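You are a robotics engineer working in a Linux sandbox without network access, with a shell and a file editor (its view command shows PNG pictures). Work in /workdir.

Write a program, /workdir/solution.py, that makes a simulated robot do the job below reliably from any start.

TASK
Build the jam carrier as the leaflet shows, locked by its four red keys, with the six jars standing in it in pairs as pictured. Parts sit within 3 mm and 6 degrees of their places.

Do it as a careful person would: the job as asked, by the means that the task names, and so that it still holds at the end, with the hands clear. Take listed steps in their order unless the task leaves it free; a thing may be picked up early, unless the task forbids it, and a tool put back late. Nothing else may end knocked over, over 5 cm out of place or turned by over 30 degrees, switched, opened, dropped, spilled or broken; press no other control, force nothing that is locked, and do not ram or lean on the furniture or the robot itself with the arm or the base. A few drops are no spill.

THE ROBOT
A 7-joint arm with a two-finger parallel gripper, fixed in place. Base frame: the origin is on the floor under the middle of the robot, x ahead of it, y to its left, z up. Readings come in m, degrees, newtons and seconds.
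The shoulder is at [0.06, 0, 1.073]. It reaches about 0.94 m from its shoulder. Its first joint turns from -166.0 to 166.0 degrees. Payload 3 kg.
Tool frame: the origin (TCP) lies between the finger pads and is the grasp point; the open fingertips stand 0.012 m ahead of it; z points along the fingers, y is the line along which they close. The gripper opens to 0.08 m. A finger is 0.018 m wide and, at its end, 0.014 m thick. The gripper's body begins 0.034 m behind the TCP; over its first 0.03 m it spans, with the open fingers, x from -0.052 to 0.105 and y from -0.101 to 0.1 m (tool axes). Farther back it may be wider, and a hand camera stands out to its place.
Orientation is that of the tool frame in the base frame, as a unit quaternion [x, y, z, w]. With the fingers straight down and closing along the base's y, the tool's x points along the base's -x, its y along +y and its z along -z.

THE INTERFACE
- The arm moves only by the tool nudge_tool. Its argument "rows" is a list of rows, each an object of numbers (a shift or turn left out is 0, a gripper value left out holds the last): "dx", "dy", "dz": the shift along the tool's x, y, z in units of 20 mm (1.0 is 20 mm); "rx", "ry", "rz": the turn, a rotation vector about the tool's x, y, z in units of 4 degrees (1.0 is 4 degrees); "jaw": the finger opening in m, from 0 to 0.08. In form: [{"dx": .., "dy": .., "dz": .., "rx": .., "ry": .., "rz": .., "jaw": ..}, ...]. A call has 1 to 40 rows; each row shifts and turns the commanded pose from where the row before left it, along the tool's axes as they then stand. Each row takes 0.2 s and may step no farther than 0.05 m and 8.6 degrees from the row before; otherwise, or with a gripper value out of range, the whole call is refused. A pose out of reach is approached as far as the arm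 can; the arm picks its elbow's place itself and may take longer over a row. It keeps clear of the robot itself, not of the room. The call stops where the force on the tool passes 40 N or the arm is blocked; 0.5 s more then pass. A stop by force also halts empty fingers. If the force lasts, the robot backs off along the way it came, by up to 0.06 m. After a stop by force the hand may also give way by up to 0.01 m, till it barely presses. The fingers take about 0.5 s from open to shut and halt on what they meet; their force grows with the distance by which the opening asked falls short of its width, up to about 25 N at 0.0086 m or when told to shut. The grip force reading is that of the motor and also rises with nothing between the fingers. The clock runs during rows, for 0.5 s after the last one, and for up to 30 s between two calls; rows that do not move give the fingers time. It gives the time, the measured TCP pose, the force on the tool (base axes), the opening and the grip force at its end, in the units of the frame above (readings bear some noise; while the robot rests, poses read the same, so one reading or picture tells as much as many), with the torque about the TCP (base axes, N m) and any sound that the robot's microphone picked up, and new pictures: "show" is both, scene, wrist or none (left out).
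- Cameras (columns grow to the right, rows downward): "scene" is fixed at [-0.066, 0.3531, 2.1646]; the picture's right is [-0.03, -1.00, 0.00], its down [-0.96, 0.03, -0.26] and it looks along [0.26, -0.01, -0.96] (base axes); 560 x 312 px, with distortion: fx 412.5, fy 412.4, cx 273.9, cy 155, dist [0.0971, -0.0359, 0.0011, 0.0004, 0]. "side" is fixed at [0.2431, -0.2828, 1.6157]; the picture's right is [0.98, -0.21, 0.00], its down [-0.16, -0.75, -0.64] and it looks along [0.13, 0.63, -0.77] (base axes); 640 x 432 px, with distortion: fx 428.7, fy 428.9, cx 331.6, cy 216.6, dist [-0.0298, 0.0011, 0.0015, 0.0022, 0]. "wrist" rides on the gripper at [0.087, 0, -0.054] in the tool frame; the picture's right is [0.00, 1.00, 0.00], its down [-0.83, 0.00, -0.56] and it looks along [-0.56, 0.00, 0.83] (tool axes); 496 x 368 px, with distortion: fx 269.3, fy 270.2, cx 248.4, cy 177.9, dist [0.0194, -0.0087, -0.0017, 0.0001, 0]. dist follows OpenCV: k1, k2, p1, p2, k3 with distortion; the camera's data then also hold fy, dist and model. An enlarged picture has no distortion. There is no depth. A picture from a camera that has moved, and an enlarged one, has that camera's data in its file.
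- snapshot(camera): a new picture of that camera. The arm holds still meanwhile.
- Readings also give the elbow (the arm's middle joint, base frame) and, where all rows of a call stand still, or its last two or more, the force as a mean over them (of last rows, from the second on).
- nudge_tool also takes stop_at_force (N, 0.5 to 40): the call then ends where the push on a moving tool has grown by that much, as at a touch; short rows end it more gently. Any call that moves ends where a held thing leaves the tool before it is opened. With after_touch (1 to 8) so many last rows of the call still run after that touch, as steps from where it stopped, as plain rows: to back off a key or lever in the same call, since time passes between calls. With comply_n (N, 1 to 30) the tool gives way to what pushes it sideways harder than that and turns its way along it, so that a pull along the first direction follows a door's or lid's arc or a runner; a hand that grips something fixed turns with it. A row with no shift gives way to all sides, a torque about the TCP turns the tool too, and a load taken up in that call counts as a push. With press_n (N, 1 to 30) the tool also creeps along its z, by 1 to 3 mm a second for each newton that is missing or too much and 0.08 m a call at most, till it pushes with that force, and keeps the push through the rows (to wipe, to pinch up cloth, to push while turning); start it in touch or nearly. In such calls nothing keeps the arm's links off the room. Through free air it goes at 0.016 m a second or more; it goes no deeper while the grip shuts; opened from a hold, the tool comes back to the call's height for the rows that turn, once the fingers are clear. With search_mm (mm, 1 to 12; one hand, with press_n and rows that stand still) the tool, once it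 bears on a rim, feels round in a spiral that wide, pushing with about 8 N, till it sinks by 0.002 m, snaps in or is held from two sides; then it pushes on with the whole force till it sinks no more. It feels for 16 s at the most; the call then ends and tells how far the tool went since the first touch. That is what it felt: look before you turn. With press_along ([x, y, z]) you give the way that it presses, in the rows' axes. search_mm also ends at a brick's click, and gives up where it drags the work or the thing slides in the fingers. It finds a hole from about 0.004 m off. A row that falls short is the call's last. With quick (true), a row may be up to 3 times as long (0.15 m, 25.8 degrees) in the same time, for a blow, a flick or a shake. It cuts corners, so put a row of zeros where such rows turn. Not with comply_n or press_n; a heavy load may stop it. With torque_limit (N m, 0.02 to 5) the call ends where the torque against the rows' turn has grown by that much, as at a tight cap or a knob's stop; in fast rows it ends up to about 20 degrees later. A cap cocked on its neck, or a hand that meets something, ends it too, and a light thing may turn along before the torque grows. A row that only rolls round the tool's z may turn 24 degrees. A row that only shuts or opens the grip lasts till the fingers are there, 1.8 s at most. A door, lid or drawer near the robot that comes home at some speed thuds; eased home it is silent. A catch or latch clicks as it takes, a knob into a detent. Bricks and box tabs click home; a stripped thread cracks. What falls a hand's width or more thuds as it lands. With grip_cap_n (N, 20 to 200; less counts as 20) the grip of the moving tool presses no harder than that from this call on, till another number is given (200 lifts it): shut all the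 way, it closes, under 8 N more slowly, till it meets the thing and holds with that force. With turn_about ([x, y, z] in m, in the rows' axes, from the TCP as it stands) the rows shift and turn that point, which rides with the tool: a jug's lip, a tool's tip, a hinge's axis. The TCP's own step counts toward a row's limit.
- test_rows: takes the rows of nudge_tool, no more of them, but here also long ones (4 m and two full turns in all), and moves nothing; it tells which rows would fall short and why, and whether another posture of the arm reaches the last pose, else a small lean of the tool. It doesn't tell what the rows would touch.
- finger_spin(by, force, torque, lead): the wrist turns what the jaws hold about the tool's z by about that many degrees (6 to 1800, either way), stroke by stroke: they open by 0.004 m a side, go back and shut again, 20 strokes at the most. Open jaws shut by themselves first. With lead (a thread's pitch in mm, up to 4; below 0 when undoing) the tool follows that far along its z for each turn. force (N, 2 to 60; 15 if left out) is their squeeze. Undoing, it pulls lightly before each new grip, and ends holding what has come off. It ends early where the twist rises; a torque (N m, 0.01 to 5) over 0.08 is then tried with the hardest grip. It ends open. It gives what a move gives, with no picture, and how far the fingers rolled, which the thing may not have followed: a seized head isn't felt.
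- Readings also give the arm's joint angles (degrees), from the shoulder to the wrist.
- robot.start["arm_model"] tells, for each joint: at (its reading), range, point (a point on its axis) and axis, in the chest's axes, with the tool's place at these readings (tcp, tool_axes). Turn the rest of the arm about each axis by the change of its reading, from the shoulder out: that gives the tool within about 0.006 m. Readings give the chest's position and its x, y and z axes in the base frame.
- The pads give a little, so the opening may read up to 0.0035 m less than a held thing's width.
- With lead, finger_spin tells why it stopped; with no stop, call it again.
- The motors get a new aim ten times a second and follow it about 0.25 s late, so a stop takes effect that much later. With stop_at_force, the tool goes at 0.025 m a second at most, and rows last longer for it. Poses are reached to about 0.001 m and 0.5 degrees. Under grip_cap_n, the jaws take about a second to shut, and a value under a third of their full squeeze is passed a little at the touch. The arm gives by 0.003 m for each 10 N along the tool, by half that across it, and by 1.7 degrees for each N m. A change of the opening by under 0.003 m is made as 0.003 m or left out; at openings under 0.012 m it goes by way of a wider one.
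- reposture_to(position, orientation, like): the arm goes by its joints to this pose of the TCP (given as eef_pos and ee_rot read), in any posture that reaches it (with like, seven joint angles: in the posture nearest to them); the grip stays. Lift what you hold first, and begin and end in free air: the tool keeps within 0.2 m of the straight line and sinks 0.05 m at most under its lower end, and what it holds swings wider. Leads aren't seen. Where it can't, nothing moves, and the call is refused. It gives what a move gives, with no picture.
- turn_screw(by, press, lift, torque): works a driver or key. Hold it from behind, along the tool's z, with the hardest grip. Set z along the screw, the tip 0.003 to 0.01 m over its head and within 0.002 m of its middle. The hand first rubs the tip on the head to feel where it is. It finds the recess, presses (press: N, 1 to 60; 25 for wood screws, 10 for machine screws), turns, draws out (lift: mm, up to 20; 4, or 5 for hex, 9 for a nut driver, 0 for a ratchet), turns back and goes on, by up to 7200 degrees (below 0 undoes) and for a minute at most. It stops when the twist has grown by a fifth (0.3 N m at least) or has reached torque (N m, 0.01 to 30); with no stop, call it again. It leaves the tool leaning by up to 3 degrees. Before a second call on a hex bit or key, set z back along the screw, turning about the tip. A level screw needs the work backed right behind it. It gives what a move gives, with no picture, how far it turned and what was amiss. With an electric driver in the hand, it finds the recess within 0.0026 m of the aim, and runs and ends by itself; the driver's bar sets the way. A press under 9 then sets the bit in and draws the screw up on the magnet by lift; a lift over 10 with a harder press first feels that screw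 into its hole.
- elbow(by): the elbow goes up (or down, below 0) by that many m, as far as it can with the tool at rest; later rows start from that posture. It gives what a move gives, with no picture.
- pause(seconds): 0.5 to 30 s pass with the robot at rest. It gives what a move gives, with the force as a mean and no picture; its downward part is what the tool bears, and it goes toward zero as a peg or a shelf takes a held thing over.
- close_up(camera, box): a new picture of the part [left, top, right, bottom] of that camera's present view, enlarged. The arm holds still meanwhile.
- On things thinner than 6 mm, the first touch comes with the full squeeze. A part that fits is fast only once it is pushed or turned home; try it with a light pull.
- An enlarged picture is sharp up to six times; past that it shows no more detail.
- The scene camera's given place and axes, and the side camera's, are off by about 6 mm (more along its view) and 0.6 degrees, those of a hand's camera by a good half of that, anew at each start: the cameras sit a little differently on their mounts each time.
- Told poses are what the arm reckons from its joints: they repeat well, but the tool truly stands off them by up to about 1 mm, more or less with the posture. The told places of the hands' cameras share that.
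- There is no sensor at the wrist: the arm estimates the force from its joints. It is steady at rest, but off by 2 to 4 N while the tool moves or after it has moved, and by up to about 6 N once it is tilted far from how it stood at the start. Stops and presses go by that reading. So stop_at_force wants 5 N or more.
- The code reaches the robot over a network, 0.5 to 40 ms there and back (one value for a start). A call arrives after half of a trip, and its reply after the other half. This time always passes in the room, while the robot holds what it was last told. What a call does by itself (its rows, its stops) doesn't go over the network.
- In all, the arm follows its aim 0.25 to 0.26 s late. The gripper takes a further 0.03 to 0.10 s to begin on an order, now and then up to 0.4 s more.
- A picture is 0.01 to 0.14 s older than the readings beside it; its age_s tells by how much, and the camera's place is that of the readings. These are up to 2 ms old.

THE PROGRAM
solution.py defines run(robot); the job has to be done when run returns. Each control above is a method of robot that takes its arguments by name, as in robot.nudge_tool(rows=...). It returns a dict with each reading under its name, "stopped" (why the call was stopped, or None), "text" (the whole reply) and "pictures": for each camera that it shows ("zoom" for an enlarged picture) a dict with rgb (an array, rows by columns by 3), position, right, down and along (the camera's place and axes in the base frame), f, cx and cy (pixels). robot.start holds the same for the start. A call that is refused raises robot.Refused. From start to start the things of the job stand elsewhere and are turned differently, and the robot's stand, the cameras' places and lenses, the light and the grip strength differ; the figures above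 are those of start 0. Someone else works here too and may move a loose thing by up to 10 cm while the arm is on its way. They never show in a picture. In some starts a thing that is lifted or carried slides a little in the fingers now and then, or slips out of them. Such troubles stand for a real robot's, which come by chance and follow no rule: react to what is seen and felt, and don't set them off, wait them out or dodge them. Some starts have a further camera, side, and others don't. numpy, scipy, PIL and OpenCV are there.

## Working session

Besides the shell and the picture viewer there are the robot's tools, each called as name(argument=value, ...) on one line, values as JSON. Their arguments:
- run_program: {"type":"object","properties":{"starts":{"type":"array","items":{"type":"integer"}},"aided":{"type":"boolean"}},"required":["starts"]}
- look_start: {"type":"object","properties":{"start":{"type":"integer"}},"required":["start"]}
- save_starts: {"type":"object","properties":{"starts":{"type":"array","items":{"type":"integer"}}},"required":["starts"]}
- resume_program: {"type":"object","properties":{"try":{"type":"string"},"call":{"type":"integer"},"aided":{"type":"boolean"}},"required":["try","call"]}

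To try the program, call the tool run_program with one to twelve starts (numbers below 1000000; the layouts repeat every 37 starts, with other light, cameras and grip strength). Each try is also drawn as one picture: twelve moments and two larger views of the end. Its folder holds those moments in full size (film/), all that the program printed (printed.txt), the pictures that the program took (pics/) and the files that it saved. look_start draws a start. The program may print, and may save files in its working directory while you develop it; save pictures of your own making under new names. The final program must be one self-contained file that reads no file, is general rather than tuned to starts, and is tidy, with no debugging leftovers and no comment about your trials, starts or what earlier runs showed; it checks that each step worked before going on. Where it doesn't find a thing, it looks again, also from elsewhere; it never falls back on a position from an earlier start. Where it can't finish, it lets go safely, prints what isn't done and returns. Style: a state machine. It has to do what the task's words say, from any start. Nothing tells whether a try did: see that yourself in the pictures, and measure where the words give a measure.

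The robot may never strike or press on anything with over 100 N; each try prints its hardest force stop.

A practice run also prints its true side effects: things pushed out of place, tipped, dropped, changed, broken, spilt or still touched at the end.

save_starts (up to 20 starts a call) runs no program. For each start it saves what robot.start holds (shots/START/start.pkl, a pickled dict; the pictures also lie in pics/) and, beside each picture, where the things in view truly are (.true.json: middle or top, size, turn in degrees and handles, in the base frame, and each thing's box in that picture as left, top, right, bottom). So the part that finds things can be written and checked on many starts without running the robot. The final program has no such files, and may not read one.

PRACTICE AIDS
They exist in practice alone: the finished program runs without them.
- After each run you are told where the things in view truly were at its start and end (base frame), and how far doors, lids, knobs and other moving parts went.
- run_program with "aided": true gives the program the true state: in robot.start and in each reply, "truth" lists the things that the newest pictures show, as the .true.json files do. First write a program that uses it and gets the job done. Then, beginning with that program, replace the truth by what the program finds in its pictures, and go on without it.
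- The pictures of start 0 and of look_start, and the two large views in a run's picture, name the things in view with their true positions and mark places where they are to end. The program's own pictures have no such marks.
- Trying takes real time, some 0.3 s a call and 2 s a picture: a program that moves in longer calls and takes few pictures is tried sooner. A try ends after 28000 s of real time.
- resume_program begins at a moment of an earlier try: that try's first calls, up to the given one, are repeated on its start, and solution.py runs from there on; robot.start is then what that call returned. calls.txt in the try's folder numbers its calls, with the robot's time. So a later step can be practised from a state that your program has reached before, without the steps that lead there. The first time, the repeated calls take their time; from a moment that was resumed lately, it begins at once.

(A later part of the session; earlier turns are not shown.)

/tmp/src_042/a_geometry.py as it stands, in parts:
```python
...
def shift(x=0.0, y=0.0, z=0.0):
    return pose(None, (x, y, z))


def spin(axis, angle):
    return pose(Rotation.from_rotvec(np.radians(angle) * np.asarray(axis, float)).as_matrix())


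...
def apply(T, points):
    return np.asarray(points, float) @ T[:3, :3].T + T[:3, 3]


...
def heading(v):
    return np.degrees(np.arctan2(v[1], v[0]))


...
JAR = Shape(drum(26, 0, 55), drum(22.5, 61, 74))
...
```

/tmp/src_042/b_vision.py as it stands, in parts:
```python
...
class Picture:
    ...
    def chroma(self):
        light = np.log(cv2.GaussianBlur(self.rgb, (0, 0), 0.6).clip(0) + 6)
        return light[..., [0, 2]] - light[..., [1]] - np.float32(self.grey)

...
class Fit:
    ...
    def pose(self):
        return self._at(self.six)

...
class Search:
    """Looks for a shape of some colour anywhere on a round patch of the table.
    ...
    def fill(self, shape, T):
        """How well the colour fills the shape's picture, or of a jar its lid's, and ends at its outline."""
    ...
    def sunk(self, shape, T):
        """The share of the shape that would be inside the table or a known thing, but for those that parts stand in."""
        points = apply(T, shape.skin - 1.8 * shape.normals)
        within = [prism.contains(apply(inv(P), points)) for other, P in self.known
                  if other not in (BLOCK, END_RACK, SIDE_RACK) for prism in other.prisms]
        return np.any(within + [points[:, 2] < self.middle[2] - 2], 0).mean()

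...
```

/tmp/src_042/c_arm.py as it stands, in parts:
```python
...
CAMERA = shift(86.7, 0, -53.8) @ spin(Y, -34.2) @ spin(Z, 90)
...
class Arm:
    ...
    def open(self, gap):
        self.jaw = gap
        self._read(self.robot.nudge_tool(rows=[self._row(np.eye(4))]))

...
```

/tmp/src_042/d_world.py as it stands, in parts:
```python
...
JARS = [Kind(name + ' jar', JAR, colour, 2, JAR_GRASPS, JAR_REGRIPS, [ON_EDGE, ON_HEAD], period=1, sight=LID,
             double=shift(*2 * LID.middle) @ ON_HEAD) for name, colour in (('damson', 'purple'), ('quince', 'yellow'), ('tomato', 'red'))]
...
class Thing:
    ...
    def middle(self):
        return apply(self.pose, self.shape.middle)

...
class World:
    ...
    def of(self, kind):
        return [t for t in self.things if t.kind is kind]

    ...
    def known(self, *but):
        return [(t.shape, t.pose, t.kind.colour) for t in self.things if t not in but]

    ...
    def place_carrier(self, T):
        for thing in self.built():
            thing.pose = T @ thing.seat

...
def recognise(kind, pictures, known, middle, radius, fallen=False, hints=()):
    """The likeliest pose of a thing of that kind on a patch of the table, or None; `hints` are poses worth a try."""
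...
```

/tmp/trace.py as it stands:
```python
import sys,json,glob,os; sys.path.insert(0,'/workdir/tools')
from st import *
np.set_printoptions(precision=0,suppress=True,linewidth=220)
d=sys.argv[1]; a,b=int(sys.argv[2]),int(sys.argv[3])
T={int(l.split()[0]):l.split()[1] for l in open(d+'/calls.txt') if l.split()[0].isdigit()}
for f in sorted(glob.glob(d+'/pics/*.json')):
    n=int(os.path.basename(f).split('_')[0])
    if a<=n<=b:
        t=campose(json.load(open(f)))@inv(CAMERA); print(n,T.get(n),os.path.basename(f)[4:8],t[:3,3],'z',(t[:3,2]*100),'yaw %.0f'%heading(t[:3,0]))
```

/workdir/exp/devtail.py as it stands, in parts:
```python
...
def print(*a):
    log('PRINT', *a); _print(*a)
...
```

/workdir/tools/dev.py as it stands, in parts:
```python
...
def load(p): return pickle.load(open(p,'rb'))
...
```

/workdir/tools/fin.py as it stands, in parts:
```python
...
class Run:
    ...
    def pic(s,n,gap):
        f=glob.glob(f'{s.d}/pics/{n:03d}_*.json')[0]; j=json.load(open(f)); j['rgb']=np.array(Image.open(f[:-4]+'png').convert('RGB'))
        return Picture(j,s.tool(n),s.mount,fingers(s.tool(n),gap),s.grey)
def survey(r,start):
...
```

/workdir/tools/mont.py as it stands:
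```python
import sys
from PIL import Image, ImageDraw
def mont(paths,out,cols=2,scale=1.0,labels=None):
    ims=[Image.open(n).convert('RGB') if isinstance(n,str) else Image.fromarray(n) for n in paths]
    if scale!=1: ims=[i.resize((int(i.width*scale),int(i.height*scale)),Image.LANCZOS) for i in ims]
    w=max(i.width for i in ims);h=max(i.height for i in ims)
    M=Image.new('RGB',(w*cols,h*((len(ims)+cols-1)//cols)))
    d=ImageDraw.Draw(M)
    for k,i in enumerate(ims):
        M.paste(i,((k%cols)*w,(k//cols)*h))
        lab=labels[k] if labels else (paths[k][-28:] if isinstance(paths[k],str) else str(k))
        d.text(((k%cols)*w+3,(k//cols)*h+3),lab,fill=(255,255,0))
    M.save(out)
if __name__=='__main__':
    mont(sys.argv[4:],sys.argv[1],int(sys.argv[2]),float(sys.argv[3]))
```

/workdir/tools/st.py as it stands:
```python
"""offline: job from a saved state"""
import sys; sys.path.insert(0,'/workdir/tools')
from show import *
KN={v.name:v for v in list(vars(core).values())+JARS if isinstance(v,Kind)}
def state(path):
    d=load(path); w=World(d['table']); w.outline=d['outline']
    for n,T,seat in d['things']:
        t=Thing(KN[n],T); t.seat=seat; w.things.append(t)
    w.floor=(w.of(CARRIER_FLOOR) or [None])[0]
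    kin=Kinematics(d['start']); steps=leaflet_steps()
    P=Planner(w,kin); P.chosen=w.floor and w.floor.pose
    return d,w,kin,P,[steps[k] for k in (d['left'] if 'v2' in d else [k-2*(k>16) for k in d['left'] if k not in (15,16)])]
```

run_program(starts=[106,90,97,85,102])

```text
start 106: the program ran to its end; ended at 1185 s after 829 calls; force stops 0; side effects: none; picture: runs/042_start106/film.png
truly, at the start (base frame, m): carrier floor middle [0.504, 0.597, 0.752], turned -49.0 degrees; carrier end middle [0.325, 0.822, 0.827], turned -63.0 degrees; carrier side middle [0.143, 0.708, 0.771], turned -52.0 degrees; short divider middle [0.036, 0.715, 0.766], turned -52.0 degrees; carrier end middle [0.369, 0.845, 0.827], turned -63.0 degrees; carrier side middle [0.174, 0.732, 0.771], turned -52.0 degrees; short divider middle [0.122, 0.603, 0.766], turned -52.0 degrees; long divider middle [0.111, 0.683, 0.769], turned -52.0 degrees; handle bar middle [0.361, 0.467, 0.748], turned 95.0 degrees; wooden key middle [0.428, 0.35, 0.759], turned 102.0 degrees; wooden key middle [0.508, 0.311, 0.759], turned 6.0 degrees; wooden key middle [0.581, 0.155, 0.763], turned -35.0 degrees; wooden key middle [0.664, 0.126, 0.759], turned -1.0 degrees; damson jam jar middle [0.732, 0.341, 0.777], turned 170.0 degrees; damson jam jar middle [0.523, 0.385, 0.777], turned -38.0 degrees; quince jam jar middle [0.716, 0.208, 0.777], turned -36.0 degrees
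truly, at the end (base frame, m): carrier floor middle [0.462, 0.561, 0.752], turned -38.0 degrees; carrier end middle [0.537, 0.503, 0.82], turned -128.0 degrees; carrier side middle [0.423, 0.511, 0.787], turned -38.0 degrees; short divider middle [0.486, 0.542, 0.782], turned -129.0 degrees; carrier end middle [0.388, 0.621, 0.819], turned 52.0 degrees; carrier side middle [0.502, 0.612, 0.787], turned 142.0 degrees; short divider middle [0.438, 0.58, 0.782], turned 52.0 degrees; long divider middle [0.462, 0.561, 0.779], turned 142.0 degrees; handle bar middle [0.463, 0.561, 0.876], turned -38.0 degrees; wooden key middle [0.548, 0.494, 0.763], turned 141.0 degrees; wooden key middle [0.377, 0.629, 0.763], turned -38.0 degrees; wooden key middle [0.377, 0.629, 0.882], turned 142.0 degrees; wooden key middle [0.548, 0.494, 0.883], turned -39.0 degrees; damson jam jar middle [0.492, 0.499, 0.801], turned 24.0 degrees; damson jam jar middle [0.531, 0.549, 0.801], turned -59.0 degrees; quince jam jar middle [0.484, 0.584, 0.801], turned 61.0 degrees

start 90: the program ran to its end; ended at 1038 s after 777 calls; force stops 0; side effects: none; picture: runs/042_start90/film.png
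truly, at the start (base frame, m): carrier floor middle [0.459, 0.51, 0.752], turned 97.0 degrees; carrier end middle [0.242, 0.788, 0.827], turned -66.0 degrees; carrier side middle [0.147, 0.657, 0.771], turned -48.0 degrees; short divider middle [0.04, 0.656, 0.766], turned -48.0 degrees; carrier end middle [0.288, 0.808, 0.827], turned -66.0 degrees; carrier side middle [0.176, 0.684, 0.771], turned -48.0 degrees; short divider middle [0.135, 0.551, 0.766], turned -48.0 degrees; long divider middle [0.117, 0.631, 0.769], turned -48.0 degrees; handle bar middle [0.309, 0.354, 0.748], turned -50.0 degrees; wooden key middle [0.522, 0.222, 0.759], turned 62.0 degrees; wooden key middle [0.488, 0.264, 0.759], turned 162.0 degrees; wooden key middle [0.53, 0.153, 0.763], turned -45.0 degrees; wooden key middle [0.599, 0.267, 0.759], turned 7.0 degrees; damson jam jar middle [0.787, 0.408, 0.777], turned -11.0 degrees; damson jam jar middle [0.552, 0.313, 0.777], turned 72.0 degrees; quince jam jar middle [0.729, 0.099, 0.777], turned -94.0 degrees
truly, at the end (base frame, m): carrier floor middle [0.477, 0.539, 0.752], turned 147.0 degrees; carrier end middle [0.557, 0.487, 0.819], turned 57.0 degrees; carrier side middle [0.442, 0.486, 0.787], turned -34.0 degrees; short divider middle [0.502, 0.522, 0.782], turned -124.0 degrees; carrier end middle [0.398, 0.592, 0.819], turned -123.0 degrees; carrier side middle [0.512, 0.593, 0.787], turned 147.0 degrees; short divider middle [0.451, 0.556, 0.782], turned 57.0 degrees; long divider middle [0.477, 0.539, 0.779], turned 147.0 degrees; handle bar middle [0.477, 0.54, 0.875], turned -33.0 degrees; wooden key middle [0.568, 0.479, 0.763], turned 147.0 degrees; wooden key middle [0.386, 0.599, 0.763], turned -33.0 degrees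; wooden key middle [0.386, 0.6, 0.882], turned 147.0 degrees; wooden key middle [0.568, 0.48, 0.882], turned -33.0 degrees; damson jam jar middle [0.51, 0.478, 0.801], turned -25.0 degrees; damson jam jar middle [0.547, 0.532, 0.801], turned 107.0 degrees; quince jam jar middle [0.496, 0.564, 0.801], turned 26.0 degrees

start 97: the program ran to its end; ended at 984 s after 732 calls; force stops 0; side effects: none; picture: runs/042_start97/film.png
truly, at the start (base frame, m): carrier floor middle [0.422, 0.405, 0.752], turned 173.0 degrees; carrier end middle [0.203, 0.641, 0.827], turned -17.0 degrees; carrier side middle [0.115, 0.524, 0.771], turned -48.0 degrees; short divider middle [0.009, 0.524, 0.766], turned -48.0 degrees; carrier end middle [0.218, 0.689, 0.827], turned -17.0 degrees; carrier side middle [0.145, 0.551, 0.771], turned -48.0 degrees; short divider middle [0.103, 0.418, 0.766], turned -48.0 degrees; long divider middle [0.086, 0.498, 0.769], turned -48.0 degrees; handle bar middle [0.278, 0.278, 0.748], turned 138.0 degrees; wooden key middle [0.415, 0.181, 0.759], turned -78.0 degrees; wooden key middle [0.488, 0.114, 0.759], turned -102.0 degrees; wooden key middle [0.465, 0.005, 0.759], turned 94.0 degrees; wooden key middle [0.564, -0.054, 0.759], turned 101.0 degrees; damson jam jar middle [0.707, 0.237, 0.777], turned 29.0 degrees; damson jam jar middle [0.502, 0.189, 0.777], turned 26.0 degrees; quince jam jar middle [0.716, -0.016, 0.777], turned 57.0 degrees
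truly, at the end (base frame, m): carrier floor middle [0.441, 0.459, 0.752], turned 154.0 degrees; carrier end middle [0.527, 0.418, 0.819], turned 64.0 degrees; carrier side middle [0.413, 0.402, 0.787], turned -26.0 degrees; short divider middle [0.467, 0.446, 0.782], turned -116.0 degrees; carrier end middle [0.355, 0.501, 0.819], turned 64.0 degrees; carrier side middle [0.468, 0.517, 0.787], turned 154.0 degrees; short divider middle [0.412, 0.473, 0.782], turned -116.0 degrees; long divider middle [0.44, 0.46, 0.779], turned 154.0 degrees; handle bar middle [0.441, 0.459, 0.875], turned 154.0 degrees; wooden key middle [0.539, 0.412, 0.882], turned -26.0 degrees; wooden key middle [0.343, 0.506, 0.882], turned -26.0 degrees; wooden key middle [0.539, 0.412, 0.763], turned 154.0 degrees; wooden key middle [0.342, 0.507, 0.763], turned -26.0 degrees; damson jam jar middle [0.482, 0.404, 0.801], turned 24.0 degrees; damson jam jar middle [0.51, 0.461, 0.801], turned 141.0 degrees; quince jam jar middle [0.425, 0.429, 0.801], turned 16.0 degrees

start 85: the program ran to its end; ended at 1434 s after 647 calls; force stops 0; side effects: none; picture: runs/042_start85/film.png
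truly, at the start (base frame, m): carrier floor middle [0.284, 0.464, 0.752], turned -142.0 degrees; carrier end middle [0.197, 0.742, 0.827], turned -29.0 degrees; carrier side middle [0.015, 0.605, 0.771], turned -44.0 degrees; short divider middle [-0.092, 0.598, 0.766], turned -44.0 degrees; carrier end middle [0.221, 0.786, 0.827], turned -29.0 degrees; carrier side middle [0.043, 0.634, 0.771], turned -44.0 degrees; short divider middle [0.009, 0.498, 0.766], turned -44.0 degrees; long divider middle [-0.013, 0.577, 0.769], turned -44.0 degrees; handle bar middle [0.199, 0.306, 0.748], turned -47.0 degrees; wooden key middle [0.347, 0.159, 0.759], turned -76.0 degrees; wooden key middle [0.382, 0.121, 0.759], turned 110.0 degrees; wooden key middle [0.448, 0.196, 0.748], turned 68.0 degrees; wooden key middle [0.475, 0.105, 0.763], turned -46.0 degrees; damson jam jar middle [0.601, 0.342, 0.777], turned 0.0 degrees; damson jam jar middle [0.419, 0.28, 0.777], turned -50.0 degrees; quince jam jar middle [0.58, 0.096, 0.777], turned -68.0 degrees
truly, at the end (base frame, m): carrier floor middle [0.319, 0.5, 0.752], turned -52.0 degrees; carrier end middle [0.377, 0.424, 0.819], turned -142.0 degrees; carrier side middle [0.268, 0.461, 0.787], turned 128.0 degrees; short divider middle [0.338, 0.475, 0.782], turned -143.0 degrees; carrier end middle [0.261, 0.576, 0.819], turned 38.0 degrees; carrier side middle [0.369, 0.539, 0.787], turned 128.0 degrees; short divider middle [0.3, 0.524, 0.782], turned -143.0 degrees; long divider middle [0.319, 0.5, 0.779], turned -52.0 degrees; handle bar middle [0.199, 0.306, 0.748], turned -47.0 degrees; wooden key middle [0.347, 0.159, 0.759], turned -76.0 degrees; wooden key middle [0.253, 0.586, 0.763], turned -52.0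 degrees; wooden key middle [0.386, 0.414, 0.763], turned -53.0 degrees; wooden key middle [0.475, 0.105, 0.763], turned -46.0 degrees; damson jam jar middle [0.601, 0.342, 0.777], turned 0.0 degrees; damson jam jar middle [0.726, 0.142, 0.777], turned 142.0 degrees; quince jam jar middle [0.346, 0.519, 0.801], turned 65.0 degrees
Stopped because the quince jar is not to be found. Not done: quince jar, damson jar, damson jar, tomato jar, tomato jar, key, key, bar

start 102: the program ran to its end; ended at 1061 s after 794 calls; force stops 0; side effects: none; picture: runs/042_start102/film.png
truly, at the start (base frame, m): carrier floor middle [0.326, 0.487, 0.752], turned -120.0 degrees; carrier end middle [0.153, 0.662, 0.827], turned -46.0 degrees; carrier side middle [0.062, 0.591, 0.771], turned -47.0 degrees; short divider middle [-0.045, 0.588, 0.766], turned -47.0 degrees; carrier end middle [0.189, 0.697, 0.827], turned -46.0 degrees; carrier side middle [0.091, 0.618, 0.771], turned -47.0 degrees; short divider middle [0.051, 0.484, 0.766], turned -47.0 degrees; long divider middle [0.032, 0.563, 0.769], turned -47.0 degrees; handle bar middle [0.231, 0.308, 0.748], turned 148.0 degrees; wooden key middle [0.352, 0.326, 0.759], turned 104.0 degrees; wooden key middle [0.401, 0.141, 0.763], turned -48.0 degrees; wooden key middle [0.482, 0.137, 0.759], turned 113.0 degrees; wooden key middle [0.519, 0.094, 0.759], turned 44.0 degrees; damson jam jar middle [0.638, 0.348, 0.777], turned 116.0 degrees; damson jam jar middle [0.463, 0.349, 0.777], turned -127.0 degrees; quince jam jar middle [0.598, 0.098, 0.777], turned -75.0 degrees
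truly, at the end (base frame, m): carrier floor middle [0.421, 0.419, 0.752], turned -80.0 degrees; carrier end middle [0.438, 0.325, 0.82], turned 10.0 degrees; carrier side middle [0.358, 0.408, 0.787], turned -80.0 degrees; short divider middle [0.415, 0.449, 0.782], turned -170.0 degrees; carrier end middle [0.405, 0.513, 0.819], turned -170.0 degrees; carrier side middle [0.484, 0.43, 0.787], turned -80.0 degrees; short divider middle [0.426, 0.388, 0.782], turned -171.0 degrees; long divider middle [0.421, 0.419, 0.779], turned -80.0 degrees; handle bar middle [0.421, 0.419, 0.876], turned 100.0 degrees; wooden key middle [0.403, 0.526, 0.763], turned -80.0 degrees; wooden key middle [0.402, 0.526, 0.882], turned 101.0 degrees; wooden key middle [0.44, 0.312, 0.883], turned -80.0 degrees; wooden key middle [0.439, 0.311, 0.763], turned 100.0 degrees; damson jam jar middle [0.463, 0.362, 0.801], turned -160.0 degrees; damson jam jar middle [0.401, 0.352, 0.801], turned 135.0 degrees; quince jam jar middle [0.453, 0.423, 0.801], turned -32.0 degrees
```

```bash
cd /workdir; OMP_NUM_THREADS=1 python /tmp/trace.py runs/042_start85 395 500 | cut -c1-100
```

```text
396 554.3 wris [329. 462. 987.] z [  5. -21. -98.] yaw -78
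398 556.5 zoom [ -8. 448. 938.] z [  -2.   -7. -100.] yaw -110
400 559.1 wris [-19. 527. 886.] z [ 44. -44. -79.] yaw -45
401 560.1 zoom [-19. 527. 885.] z [ 44. -44. -79.] yaw -45
403 562.2 zoom [-18. 527. 822.] z [ 44. -43. -79.] yaw -45
408 568.9 wris [-19. 527. 822.] z [ 44. -43. -79.] yaw -45
412 579.4 wris [335. 549. 911.] z [-48. -37. -79.] yaw -142
414 580.4 wris [334. 549. 861.] z [-49. -38. -78.] yaw -142
420 586.7 wris [334. 549. 812.] z [-49. -38. -79.] yaw -142
423 589.5 wris [334. 549. 837.] z [-49. -37. -79.] yaw -142
427 597.5 wris [266. 507. 990.] z [-19.  -9. -98.] yaw -155
429 598.4 wris [323. 446. 977.] z [   0.   -0. -100.] yaw -74
431 601.4 zoom [-96. 584. 946.] z [ -9. -26. -96.] yaw -110
434 609.3 wris [-119.  627.  886.] z [ 44. -44. -79.] yaw -45
435 609.3 zoom [-119.  627.  886.] z [ 44. -44. -79.] yaw -45
437 610.6 zoom [-120.  628.  824.] z [ 44. -44. -79.] yaw -45
442 618.1 wris [-121.  628.  823.] z [ 45. -43. -79.] yaw -45
445 620.4 wris [372. 501. 911.] z [-48. -37. -79.] yaw -143
447 625.5 wris [372. 501. 862.] z [-49. -38. -78.] yaw -143
453 635.4 wris [371. 501. 814.] z [-49. -38. -78.] yaw -143
456 637.6 wris [371. 501. 838.] z [-49. -38. -78.] yaw -143
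461 644.4 wris [303. 462. 990.] z [-20.  -7. -98.] yaw -160
463 646.8 wris [346. 437. 990.] z [  3. -21. -98.] yaw -80
465 649.2 wris [580.  95. 912.] z [  -1.    0. -100.] yaw -165
466 655.0 zoom [580.  95. 912.] z [  -1.   -0. -100.] yaw -165
468 656.0 zoom [580.  96. 846.] z [  -0.   -0. -100.] yaw -165
473 687.2 zoom [580.  96. 847.] z [   1.    0. -100.] yaw -165
475 689.2 wris [344. 519. 936.] z [   2.   -0. -100.] yaw -32
477 691.2 zoom [346. 520. 894.] z [   1.   -1. -100.] yaw -33
485 729.6 zoom [346. 519. 861.] z [   1.   -1. -100.] yaw -33
489 734.5 wris [271. 490. 997.] z [  -1.    0. -100.] yaw -159
491 764.2 wris [363. 440. 997.] z [  -0.   -0. -100.] yaw -79
493 766.0 wris [496. 521. 911.] z [  7.  11. -99.] yaw 57
494 766.0 zoom [495. 521. 912.] z [  7.  11. -99.] yaw 57
496 768.0 zoom [495. 521. 848.] z [  7.  11. -99.] yaw 57
```

View /workdir/runs/042_start85/film.png

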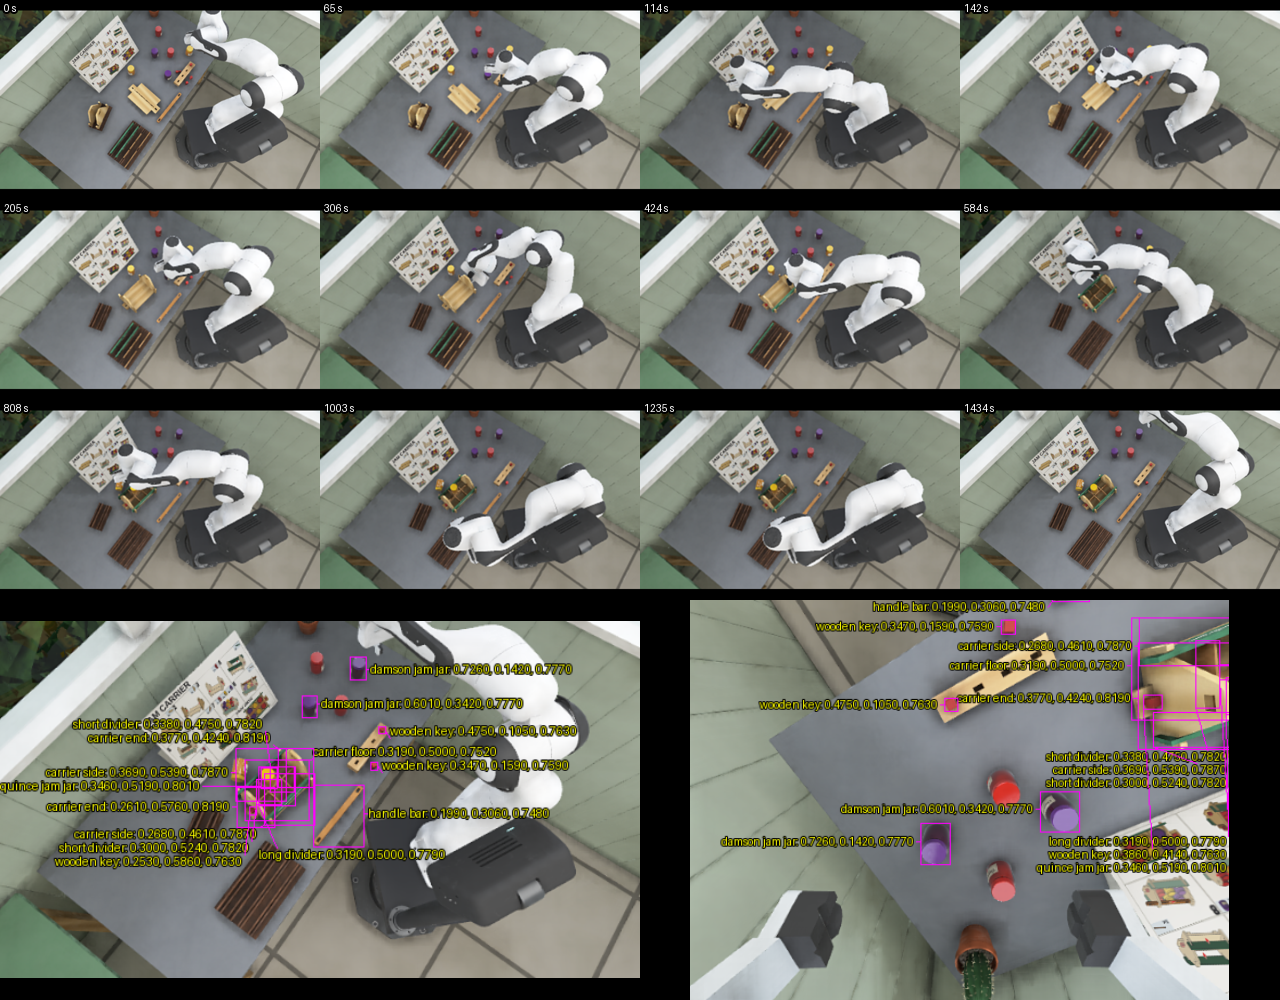

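```bash
cd /workdir; OMP_NUM_THREADS=1 python /tmp/trace.py runs/042_start85 496 560 | cut -c1-100; ls runs/042_start85/pics/*.png | awk -F/ '{n=$4+0; if (n>=496 && n<=530) print}' | head -12 | xargs python tools/mont.py /tmp/m.png 4 0.9
```

```text
496 768.0 zoom [495. 521. 848.] z [  7.  11. -99.] yaw 57
501 805.1 zoom [495. 520. 847.] z [  7.  11. -99.] yaw 57
510 841.2 wris [354. 514. 984.] z [  -3.   -1. -100.] yaw -166
512 843.3 wris [462. 437. 984.] z [  -0.   -4. -100.] yaw -86
514 846.0 wris [ 452.  537. 1005.] z [-24. -33. -91.] yaw -126
517 848.0 wris [ -52.  455. 1164.] z [  6. -24. -97.] yaw -76
519 850.2 wris [ 148.  602. 1164.] z [ -4. -24. -97.] yaw -98
521 883.2 wris [ 286.  388. 1164.] z [-13. -21. -97.] yaw -120
523 886.5 wris [ 542.  373. 1165.] z [-19. -15. -97.] yaw -142
525 889.3 wris [ 512.  127. 1164.] z [-24.  -7. -97.] yaw -164
530 922.7 wris [378. 521. 946.] z [  -4.   -1. -100.] yaw -166
532 924.7 wris [461. 461. 945.] z [   0.   -3. -100.] yaw -86
534 927.5 wris [457. 543. 960.] z [-24. -33. -91.] yaw -126
536 930.2 wris [ -52.  453. 1164.] z [  6. -23. -97.] yaw -76
539 962.5 wris [ 147.  603. 1164.] z [ -4. -25. -97.] yaw -98
541 966.7 wris [ 286.  387. 1164.] z [-12. -20. -97.] yaw -120
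543 970.3 wris [ 542.  373. 1164.] z [-19. -15. -97.] yaw -142
545 972.3 wris [ 513.  129. 1165.] z [-24.  -7. -97.] yaw -164
551 1007.0 wris [ 330.  510. 1022.] z [  -4.   -1. -100.] yaw -166
553 1009.0 wris [ 464.  414. 1021.] z [   0.   -3. -100.] yaw -86
555 1011.2 wris [ 448.  530. 1049.] z [-25. -33. -91.] yaw -126
557 1043.5 wris [ -52.  455. 1166.] z [  6. -23. -97.] yaw -76
559 1046.7 wris [ 147.  603. 1165.] z [ -4. -24. -97.] yaw -98
```

View /tmp/m.png

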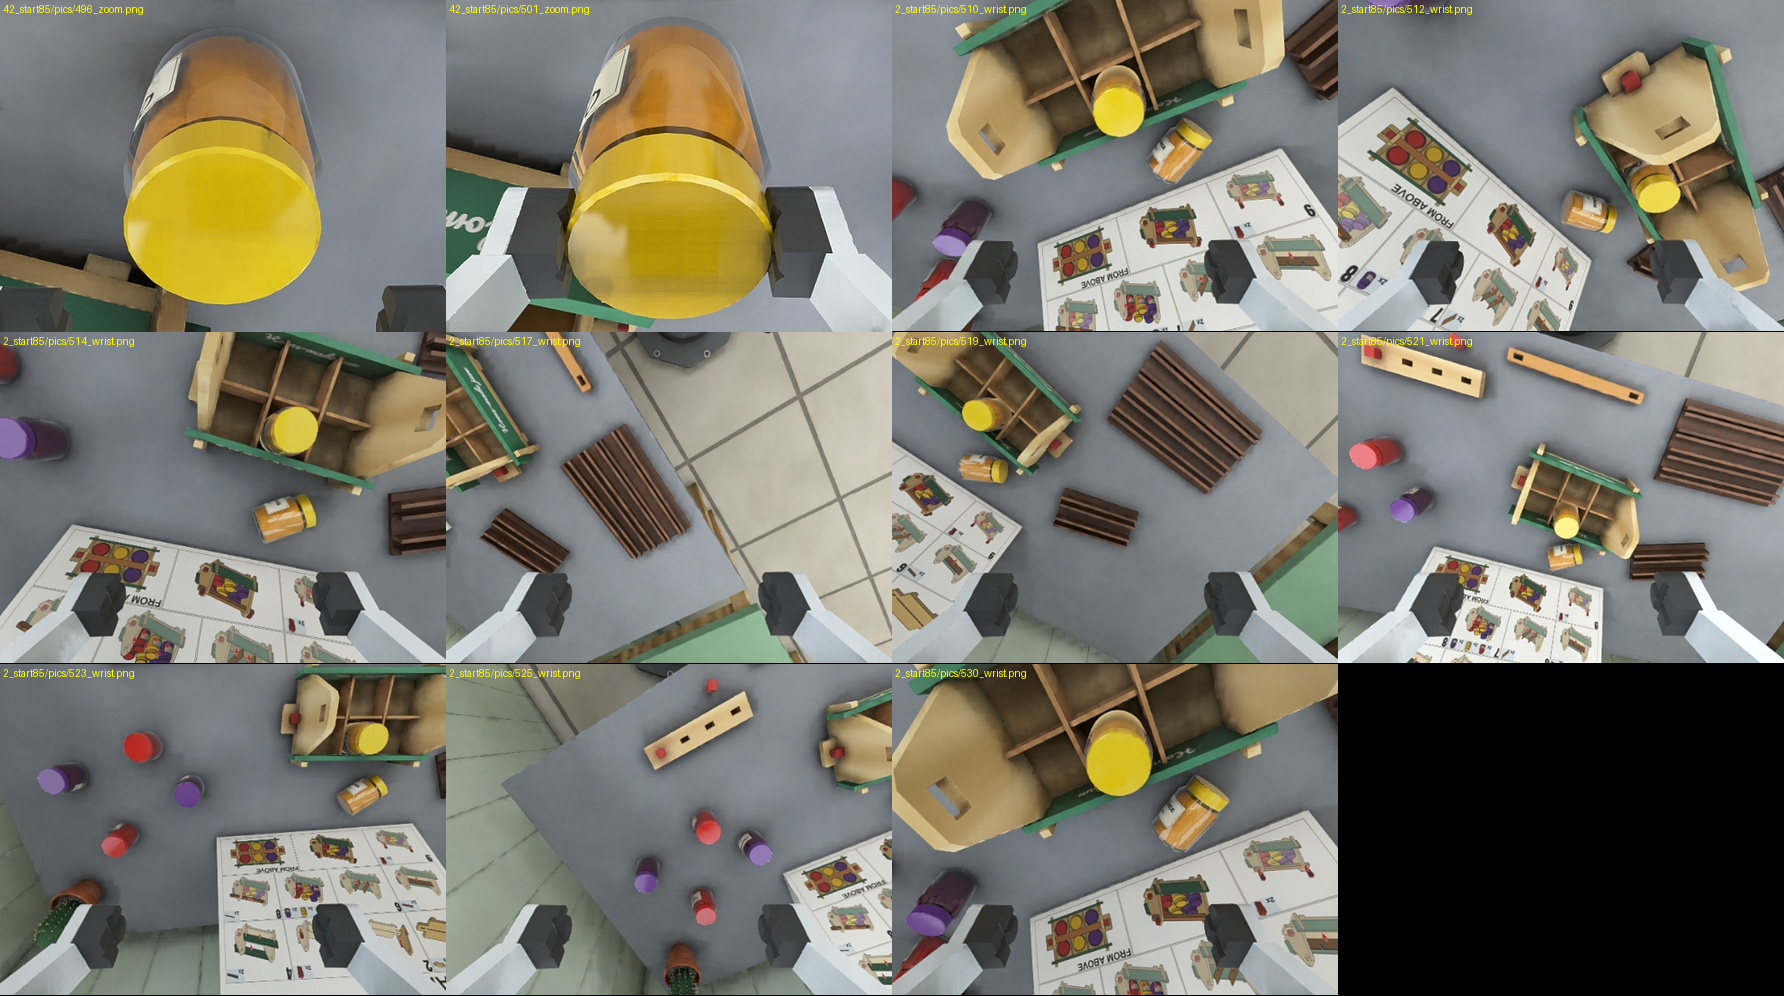

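```bash
cd /workdir; grep -n "class Search" -A95 src/b_vision.py
```

```text
262:class Search:
263-    """Looks for a shape of some colour anywhere on a round patch of the table.
264-
265-    `known` lists the things found so far as shape, pose and colour: what they cover tells nothing.
266-    """
267-
268-    def __init__(self, pictures, colour, known, middle, radius):
269-        self.pictures, self.colour, self.middle, self.radius = pictures, colour, np.asarray(middle, float), radius
270-        self.known = [(shape, T) for shape, T, _ in known]
271-        self.random = np.random.default_rng(0)
272-        self.evidence = []
273-        for p in pictures:
274-            own = p.colour(colour)
275-            blind = p.silhouette(p.in_front + [(s, T) for s, T, c in known if c in (colour, 'paper')], 2)
276-            blind |= p.silhouette(self.known) & (own < 0.5)
277-            blind[[0, -1]] = blind[:, [0, -1]] = True
278-            self.evidence.append((2 * own - 1) * ~blind)
279-
280-    def _seeds(self, heights):
281-        """As many places as heights are given: where the colour shows, if it is so high over the table. None if it shows nowhere."""
282-        rays = [(p.camera[:3, 3], p.ray(np.argwhere(evidence > 0.3)[:, ::-1])) for p, evidence in zip(self.pictures, self.evidence)]
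283-        rays = np.vstack([np.c_[np.broadcast_to(eye, ways.shape), ways][ways[:, 2] < -0.05] for eye, ways in rays])
284-        if not len(rays):
285-            return []
286-        rays = self.random.choice(rays, (40, len(heights)))
287-        places = rays[..., :3] + rays[..., 3:] * ((self.middle[2] + heights - rays[..., 2]) / rays[..., 5])[..., None]
288-        places = places[np.linalg.norm((places - self.middle)[..., :2], axis=2) < self.radius]
289-        return np.resize(places, (len(heights), 3)) if len(places) else []
290-
291-    def _overlap(self, skin, trials):
292-        """For each trial pose: the share of the surface that shows in the colour less the share that shows outside it."""
293-        turns, places = trials[:, :3, :3].transpose(0, 2, 1), trials[:, :3, 3]
294-        points, normals = skin[:, :3] @ turns + places[:, None], skin[:, 3:] @ turns
295-        score = np.zeros(len(trials))
296-        for p, evidence in zip(self.pictures, self.evidence):
297-            facing = (normals @ unit(p.camera[:3, 3] - places)[..., None])[..., 0].clip(0)
298-            score += (sample(evidence, p.project(points)) * facing).mean(1)
299-        possible = (np.linalg.norm((places - self.middle)[:, :2], axis=1) < self.radius) & (points[..., 2].min(1) > self.middle[2] - 3)
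300-        return np.where(possible, 2 * score, -np.inf)
301-
302-    def _outline(self, rim, trials, blur):
303-        """For each trial pose: the share of its edges that lie on like edges of the pictures."""
304-        turns, places = trials[:, :3, :3].transpose(0, 2, 1), trials[:, :3, 3]
305-        points, score = rim[:, :3] @ turns + places[:, None], np.zeros(len(trials))
306-        for p in self.pictures:
307-            view = p.camera[:3, 3] - places
308-            first, second = [(rim[:, k:k + 3] @ turns @ view[..., None])[..., 0] > 0 for k in (6, 9)]
309-            pixels = p.project(points)
310-            step = p.project(points + rim[:, 3:6] @ turns) - pixels
311-            weight = np.where(first != second, 1, 0.5 * first * (rim[:, 12] == 0)) * np.linalg.norm(step, axis=2)
312-            spread = np.hypot(blur * p.f[0] / np.linalg.norm(view, axis=1, keepdims=True), 0.9)
313-            near = p.near_edge(self.colour, pixels, heading(step.T).T + 90, spread) * p.shows(pixels)
314-            score += (near * weight).sum(1) / weight.sum(1).clip(1)
315-        return score
316-
317-    def guesses(self, shape, rest, period, most, tumbled):
318-        """The likeliest poses of the shape resting so on the table or, if tumbled, tilted from that and lying on anything.
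319-
320-        Many random poses each climb toward a better match in ever smaller steps, and the worst are dropped on the way.
321-        """
322-        def rate(poses, blur):
323-            poses = poses.astype(np.float32)
324-            return self._overlap(skin, poses) + self._outline(rim, poses, blur)
325-
326-        random, count = self.random, 9000 if tumbled else 1500
327-        skin = np.float32(random.permutation(np.c_[shape.skin - shape.middle, shape.normals])[:100])
328-        rim = np.float32(random.permutation(np.c_[shape.rim[:, :3] - shape.middle, shape.rim[:, 3:]])[:90])
329-        raised = np.where(random.random(count) < 0.7, random.exponential(20, count), random.uniform(20, 130, count))
330-        places = self._seeds(apply(rest, shape.middle)[2] + tumbled * raised)
331-        if not len(places):
332-            return []
333-        places += random.normal(size=(count, 3)) * (0.3 * shape.radius * tumbled) * (1, 1, 0)
334-        trials = motion(np.c_[places, np.zeros((count, 2)), random.uniform(0, period, count)])
335-        trials = trials @ motion(tumbled * random.normal(size=(count, 6)) * (0, 0, 0, 22, 22, 0)) @ pose(rest[:3, :3])
336-        scores, climbers = rate(trials, 0.1 * shape.radius), 60 * most if tumbled else 10 * most
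337-        for share in np.geomspace(0.25, 0.02, 14 if tumbled else 6):
338-            width, angle = share * shape.radius, np.degrees(share)
339-            leaders = self._distinct(trials, scores, 0.25 * shape.radius, shape.radius, int(climbers * (4 * share) + 2 * most))
340-            if not len(leaders):
341-                return []
342-            size = (len(leaders), count // 3 // len(leaders) + 2)
343-            steps = random.normal(size=size + (6,)) * random.uniform(0.1, 1, size + (1,)) * (np.arange(size[1]) > 0)[:, None]
344-            steps = motion(steps.reshape(-1, 6) * (width, width, tumbled * width, 1.5 * tumbled * angle, 1.5 * tumbled * angle, angle))
345-            trials = np.repeat(leaders, size[1], axis=0)
346-            trials[:, :3, :3], trials[:, :3, 3] = steps[:, :3, :3] @ trials[:, :3, :3], trials[:, :3, 3] + steps[:, :3, 3]
347-            scores = rate(trials, 0.4 * width)
348-            best = scores.reshape(size).argmax(1) + size[1] * np.arange(size[0])
349-            trials, scores = trials[best], scores[best]
350-        return [T @ shift(*-shape.middle) for T in self._distinct(trials, scores, 0.3 * shape.radius, shape.radius, most)]
351-
352-    @staticmethod
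353-    def _distinct(trials, score, gap, lever, most):
354-        score, best = score.copy(), []
355-        marks = (trials[:, :3] * np.r_[np.full(3, 0.7 * lever), 1]).reshape(len(trials), -1)
356-        while len(best) < most and score.max() > -np.inf:
357-            best.append(score.argmax())
```

```bash
cd /workdir; cat > /tmp/mk85.py <<'E'
import sys; sys.path.insert(0,'/workdir/tools')
from fin import *
r=Run('/workdir/runs/042_start85',np.array([284,464,740.]))
st=load('/workdir/shots/11/start.pkl'); survey(r,{k:st[k] for k in ('arm_model','chest axes','chest position')})
d,w,K,P,steps=state(r.d+'/world.pkl')
w.floor.pose=shift(319,500,r.table)@spin(Z,-52)
for s in steps[:9]:
    t=min([t for t in w.of(s.kind) if t.seat is None],key=lambda t:np.linalg.norm(t.middle[:2]-(430,160))); t.seat=s.goals[0][0]
q=w.of(JARS[1]); q[0].seat=shift(0,32,24)
w.place_carrier(w.floor.pose)
for t in w.things: print(t.kind.name,t.middle.round(),t.seat is not None)
d.update(things=[(t.kind.name,t.pose,t.seat) for t in w.things],left=[9]+list(range(11,17)))
pickle.dump(d,open(r.d+'/state.pkl','wb'))
pickle.dump((r.mount,r.grey,r.table),open('/tmp/m85.pkl','wb'))
E
time OMP_NUM_THREADS=1 python /tmp/mk85.py; grep -n "def colour" -B2 -A22 src/b_vision.py; grep -n "COLOURS\|'yellow'" src/*.py | head; sed -n 357,391p src/b_vision.py; grep -n "class Fit" -A75 src/b_vision.py
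```

```text
mount [ 1.8 -2.4  1.5 -0.1  0.2  0.1] floor [284.4 463.2 739.5] -142.29317726828998
floor [319. 500. 757.] True
rack of the sides [  1. 591. 750.] False
side [369. 539. 786.] True
side [269. 461. 786.] True
long divider [319. 500. 778.] True
short divider [300. 524. 781.] True
short divider [338. 476. 781.] True
rack of the ends [210. 764. 753.] False
end [377. 425. 819.] True
end [261. 575. 819.] True
damson jar [419. 279. 776.] False
damson jar [602. 340. 777.] False
quince jar [344. 520. 800.] True
quince jar [580.  95. 776.] False
tomato jar [586. 230. 776.] False
tomato jar [771. 286. 776.] False
key block [423. 158. 752.] False
bar [199. 306. 748.] False
leaflet [574. 654. 872.] False
key [347. 158. 759.] False
key [386. 415. 762.] True
key [252. 585. 762.] True
key [476. 103. 759.] False
46-        return light[..., [0, 2]] - light[..., [1]] - np.float32(self.grey)
47-
48:    def colour(self, name):
49-        """How much each pixel is of that colour, from 0 to 1; print counts as part of the paper round it."""
50-        if name not in self.maps:
51-            chroma = self.chroma()
52-            hue, saturation = heading(chroma.transpose(2, 0, 1)), np.linalg.norm(chroma, axis=2)
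53-            light = self.rgb.max(2)
54-            if name == 'paper':
55-                share = ramp(0.2 - saturation, 0.08) * ramp(light / np.median(light[saturation < 0.1]) - 1.17, 0.12)
56-                share = cv2.morphologyEx(share, cv2.MORPH_CLOSE, cv2.getStructuringElement(cv2.MORPH_ELLIPSE, (51, 51)))
57-            else:
58-                share = np.max([ramp(np.minimum(hue - low, high - hue), 6) * (light >= bright)
59-                                * ramp(np.minimum(saturation - least, most - saturation), 0.1)
60-                                for low, high, least, most, bright in HUES[name]], 0)
61-            self.maps[name] = share.astype(np.float32)
62-        return self.maps[name]
63-
64:    def coloured(self, shape, T, colour, others):
65-        """For each point of a shape that should be in plain view, how much it is of that colour."""
66-        points, eye = apply(T, shape.skin), self.camera[:3, 3]
67-        points = points[(((shape.normals @ T[:3, :3].T) * unit(eye - points)).sum(1) > 0.3) & self.shows(self.project(points), 6)]
68-        points = points[~hidden_by(others + self.in_front, points, eye)]
69-        return sample(self.colour(colour), self.project(points)) if len(points) else np.empty(0)
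70-
71-    def silhouette(self, bodies, grow=0):
72-        mask = np.zeros(self.size[::-1], np.uint8)
73-        for shape, T in bodies:
74-            for prism in shape.prisms:
75-                low, high = (self.project(apply(T, prism.lift(prism.a, h))) for h in (prism.low, prism.high))
76-                ahead = prism.following
77-                faces = [low[prism.outer], high[prism.outer]] + list(np.stack([low, low[ahead], high[ahead], high], 1))
78-                for face in faces:
79-                    cv2.fillPoly(mask, [np.clip(face * 8, -8e4, 8e4).astype(np.int32)], 1, shift=3)
80-        return cv2.dilate(mask, np.ones((2 * grow + 1,) * 2, np.uint8)) > 0
81-
82-    def edge_distance(self, colour):
83-        """For each of eight directions, how many pixels it is to the nearest such edge beside that colour."""
84-        if ('edges', colour) not in self.maps:
85-            light = np.log(cv2.GaussianBlur(self.rgb, (0, 0), 0.8).clip(0) + 25) * 1000
86-            gu, gv = cv2.Sobel(light, -1, 1, 0), cv2.Sobel(light, -1, 0, 1)
src/d_world.py:95:             double=shift(*2 * LID.middle) @ ON_HEAD) for name, colour in (('damson', 'purple'), ('quince', 'yellow'), ('tomato', 'red'))]
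            best.append(score.argmax())
            score[((marks - marks[best[-1]]) ** 2).sum(1) < gap ** 2] = -np.inf
        return trials[best]

    def fill(self, shape, T):
        """How well the colour fills the shape's picture, or of a jar its lid's, and ends at its outline."""
        def share(pixels, weight_of_blind):
            return (pixels > 0).sum() / (np.where(pixels == 0, weight_of_blind, 1).sum() + 20)

        inside, outside = [], []
        for p, evidence in zip(self.pictures, self.evidence):
            mask, painted = (p.silhouette([(part, T)]).astype(np.uint8) for part in (shape, LID if shape is JAR else shape))
            inside.append(evidence[cv2.erode(painted, np.ones((3, 3))) > 0])
            outside.append(evidence[cv2.dilate(mask, np.ones((9, 9))) > cv2.dilate(mask, np.ones((3, 3)))])
        return share(np.concatenate(inside), 0.15) - share(np.concatenate(outside), 0.5)

    def sunk(self, shape, T):
        """The share of the shape that would be inside the table or a known thing, but for those that parts stand in."""
        points = apply(T, shape.skin - 1.8 * shape.normals)
        within = [prism.contains(apply(inv(P), points)) for other, P in self.known
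                  if other not in (BLOCK, END_RACK, SIDE_RACK) for prism in other.prisms]
        return np.any(within + [points[:, 2] < self.middle[2] - 2], 0).mean()

    def fit(self, shape, guess, tumbled):
        """A fit from one guess, with a `merit` up to 1. Edges that are not told by their colour are often found by chance."""
        loose = 2 + 0.04 * shape.radius
        turn = min(np.degrees(loose / shape.radius), 8)
        slack = (loose, loose, loose, 8, 8, turn) if tumbled else (loose, loose, 0.5, 0.2, 0.2, turn)
        fit = Fit(shape, guess, self.pictures, slack, shift(*apply(guess, shape.middle)), self.known, self.colour)
        if tumbled:
            along = Fit(shape, fit.pose, self.pictures, (loose, 1, 1, 1, 0.5, 0.5), None, self.known, self.colour)
            fit = max(fit, along, key=lambda f: f.support)
        outline = fit.support if fit.colour else 2 * fit.support - 0.7
        fit.merit = (outline + self.fill(shape, fit.pose)) / 2 - 2 * self.sunk(shape, fit.pose) - 0.06 * tumbled
        return fit
189:class Fit:
190-    """A shape's pose from its edges in some pictures.
191-
192-    The first guess is trusted to within `slack`: three shifts and three turns in the axes of `frame`.
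193-    `support` tells what share of the outline was found, and `latest` what share in the last picture.
194-    Edges count most where the shape's colour is beside them, except those of a jar, which is of clear glass.
195-    """
196-
197-    def __init__(self, shape, guess, pictures, slack, frame=None, others=(), colour=None):
198-        self.shape, self.pictures, self.others, self.colour = shape, pictures, others, None if shape is JAR else colour
199-        self.frame = guess @ shift(*shape.middle) if frame is None else frame
200-        self.within = inv(self.frame) @ guess
201-        self.slack = np.array(slack, float)
202-        self.six = np.zeros(6)
203-        self.support, self.latest, self.seen = 0.0, 0.0, 0
204-        self._scan()
205-        for spreads in ((1.0, 0.8, 0.6), (0.6, 0.45, 0.45)):
206-            edges = [e.read(self.colour) for e in self._edges(4.0)]
207-            for spread in spreads if edges else ():
208-                self._refine(edges, spread)
209-
210-    @property
211-    def pose(self):
212-        return self._at(self.six)
213-
214-    def _at(self, six):
215-        return self.frame @ motion(six) @ self.within
216-
217-    def _edges(self, spacing):
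218-        edges = [Edges(p, self.shape, self.pose, self.others, spacing) for p in self.pictures]
219-        return [e for e in edges if e.count > 3]
220-
221-    def _scan(self):
222-        """Tries many poses within the slack, in ever smaller clouds round the best."""
223-        random = np.random.default_rng(0)
224-        lever = np.r_[1, 1, 1, np.full(3, np.radians(self.shape.radius))]
225-        width = np.max(self.slack * lever)
226-        leaders = np.zeros((1, 6))
227-        while width > 0.6:
228-            edges = self._edges(4.0)
229-            total = sum(e.count for e in edges)
230-            if not edges:
231-                return
232-            if total > 240:
233-                edges = self._edges(total / 50)
234-            count = 2000 if len(leaders) == 1 else 900
235-            cloud = random.normal(size=(count, 6)) * np.minimum(self.slack, width / lever)
236-            trials = np.vstack([leaders, np.resize(leaders, (count, 6)) + cloud])
237-            width /= 3
238-            poses = self._at(trials)
239-            score = sum(e.nearness(poses, self.colour, width) for e in edges) / sum(e.count for e in edges)
240-            score -= 0.004 * ((trials / self.slack) ** 2).sum(1)
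241-            leaders = []
242-            while len(leaders) < 20 and score.max() > -np.inf:
243-                leaders.append(trials[score.argmax()])
244-                score[np.linalg.norm((trials - leaders[-1]) * lever, axis=1) < 1.5 * width] = -np.inf
245-            self.six = leaders[0]
246-
247-    def _refine(self, edges, spread):
248-        H, g = np.diag(self.slack ** -2.0), -self.six / self.slack ** 2
249-        merits = []
250-        for e in edges:
251-            predicted, J = slopes(lambda d: e.predicted(self._at(self.six + d)))
252-            found, merit = e.match(predicted, spread)
253-            weight = merit / (0.8 ** 2 + (0.5 * e.scale) ** 2)
254-            H, g = H + J.T @ (J * weight[:, None]), g + J.T @ (weight * (found - predicted))
255-            merits.append(merit[e.outline])
256-        self.six = self.six + np.linalg.solve(H, g)
257-        self.latest = merits[-1].sum() / max(len(merits[-1]), 1)
258-        merits = np.concatenate(merits)
259-        self.support, self.seen = merits.sum() / max(len(merits), 1), len(merits)
260-
261-
262-class Search:
263-    """Looks for a shape of some colour anywhere on a round patch of the table.
264-
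real	0m56.792s
user	0m56.139s
sys	0m0.408s
```

```bash
cd /workdir; grep -n "^HUES" -A8 src/b_vision.py; cat > /tmp/r85.py <<'E'
import sys; sys.path.insert(0,'/workdir/tools')
from fin import *
r=Run.__new__(Run); r.d='/workdir/runs/042_start85'; r.told=CAMERA; r.mount,r.grey,r.table=load('/tmp/m85.pkl')
d,w,K,P,steps=state(r.d+'/state.pkl'); w.of(JARS[0])[0].pose=shift(726,142,r.table)
q=w.of(JARS[1])[1]
ps=[r.pic(n,80) for n in (510,512,514)]
S=Search(ps,'yellow',w.known(q),np.r_[450,530,r.table],200)
ims=[np.repeat(((e+1)*127).astype(np.uint8)[...,None],3,2) for e in S.evidence]
c=ps[0].chroma(); hue=heading(c.transpose(2,0,1)); sat=np.linalg.norm(c,axis=2)
for (u,v) in ((252,120),(335,147),(318,182),(312,190),(322,172),(130,130)): print((u,v),ps[0].rgb[v,u],'%.0f %.2f'%(hue[v,u],sat[v,u]))
f0=Search.fit; out=[]
def f(self,shape,T,tumbled):
    x=f0(self,shape,T,tumbled); out.append(x); print('tumbled',tumbled,apply(x.pose,JAR.middle),'axis',(x.pose[:3,2]*100),'sup %.2f fill %.2f sunk %.2f merit %.2f'%(x.support,self.fill(shape,x.pose),self.sunk(shape,x.pose),x.merit)); return x
core.Search.fit=f
g0=Search.guesses
core.Search.guesses=lambda s,shape,rest,period,most,tumbled: g0(s,shape,rest,period,most,tumbled) if most==2 else []
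t=time.time(); T=recognise(JARS[1],ps,w.known(q),np.r_[450,530,r.table],200,True); print(T,time.time()-t)
mont(ims,'/tmp/m.png',3)
E
OMP_NUM_THREADS=1 python /tmp/r85.py
```

```text
7:HUES = dict(wood=[(-81, -47, 0.2, 0.9, 0), (-100, -47, 0.1, 0.4, 240)], brown=[(-52, -22, 0.17, 0.7, 0)],
8-            green=[(-168, -124, 0.22, 9, 0)], red=[(-14, 10, 0.45, 9, 0)], purple=[(30, 74, 0.22, 9, 0)],
9-            yellow=[(-98, -73, 0.36, 9, 0), (-80, -50, 0.8, 9, 0)])
10-
11-
12-def ramp(value, width):
13-    return np.clip(0.5 + value / width, 0, 1)
14-
15-
(252, 120) [236.  212.4  41.8] -85 1.56
(335, 147) [208.6 181.8  59.1] -81 1.12
(318, 182) [213.1 167.  102.6] -61 0.55
(312, 190) [230.3 192.6 142.2] -58 0.40
(322, 172) [209.  151.2  65.7] -67 0.89
(130, 130) [177.2 146.3  90.6] -65 0.54
tumbled False [347.3 523.7 776.5] axis [  0.   0. 100.] sup 0.00 fill -0.01 sunk 0.67 merit -1.70
tumbled False [341.5 517.1 776.4] axis [ -0.  -0. 100.] sup 0.76 fill -0.02 sunk 0.66 merit -0.91
tumbled False [295.4 586.6 765.4] axis [ 46.8 -88.4  -0. ] sup 0.24 fill -0.03 sunk 0.26 merit -0.65
tumbled False [348.1 513.1 765.5] axis [77.3 63.4 -0. ] sup 0.42 fill 0.03 sunk 0.54 merit -1.00
tumbled False [355.  520.6 776.1] axis [  -0.    0. -100.] sup 0.61 fill 0.01 sunk 0.56 merit -0.86
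tumbled False [321.7 549.3 776.4] axis [  -0.   -0. -100.] sup 0.26 fill 0.00 sunk 0.31 merit -0.72
tumbled False [346.8 523.1 837.3] axis [  -0.1   -0.1 -100. ] sup 0.32 fill -0.01 sunk 0.33 merit -0.70
tumbled False [341.3 521.9 836.6] axis [  -0.2    0.  -100. ] sup 0.25 fill -0.02 sunk 0.33 merit -0.78
tumbled False [331.9 535.3 765.5] axis [-52.9  84.9   0. ] sup 0.19 fill -0.02 sunk 0.44 merit -1.05
tumbled False [387.  557.7 765.5] axis [-71.4 -70.    0. ] sup 0.21 fill -0.10 sunk 0.21 merit -0.60
tumbled False [359.  517.4 716.1] axis [ -0.   0. 100.] sup 0.00 fill 0.04 sunk 0.70 merit -1.73
tumbled False [326.5 545.5 716.1] axis [ -0.  -0. 100.] sup 0.00 fill 0.01 sunk 0.70 merit -1.74
None 2.196824789047241
```

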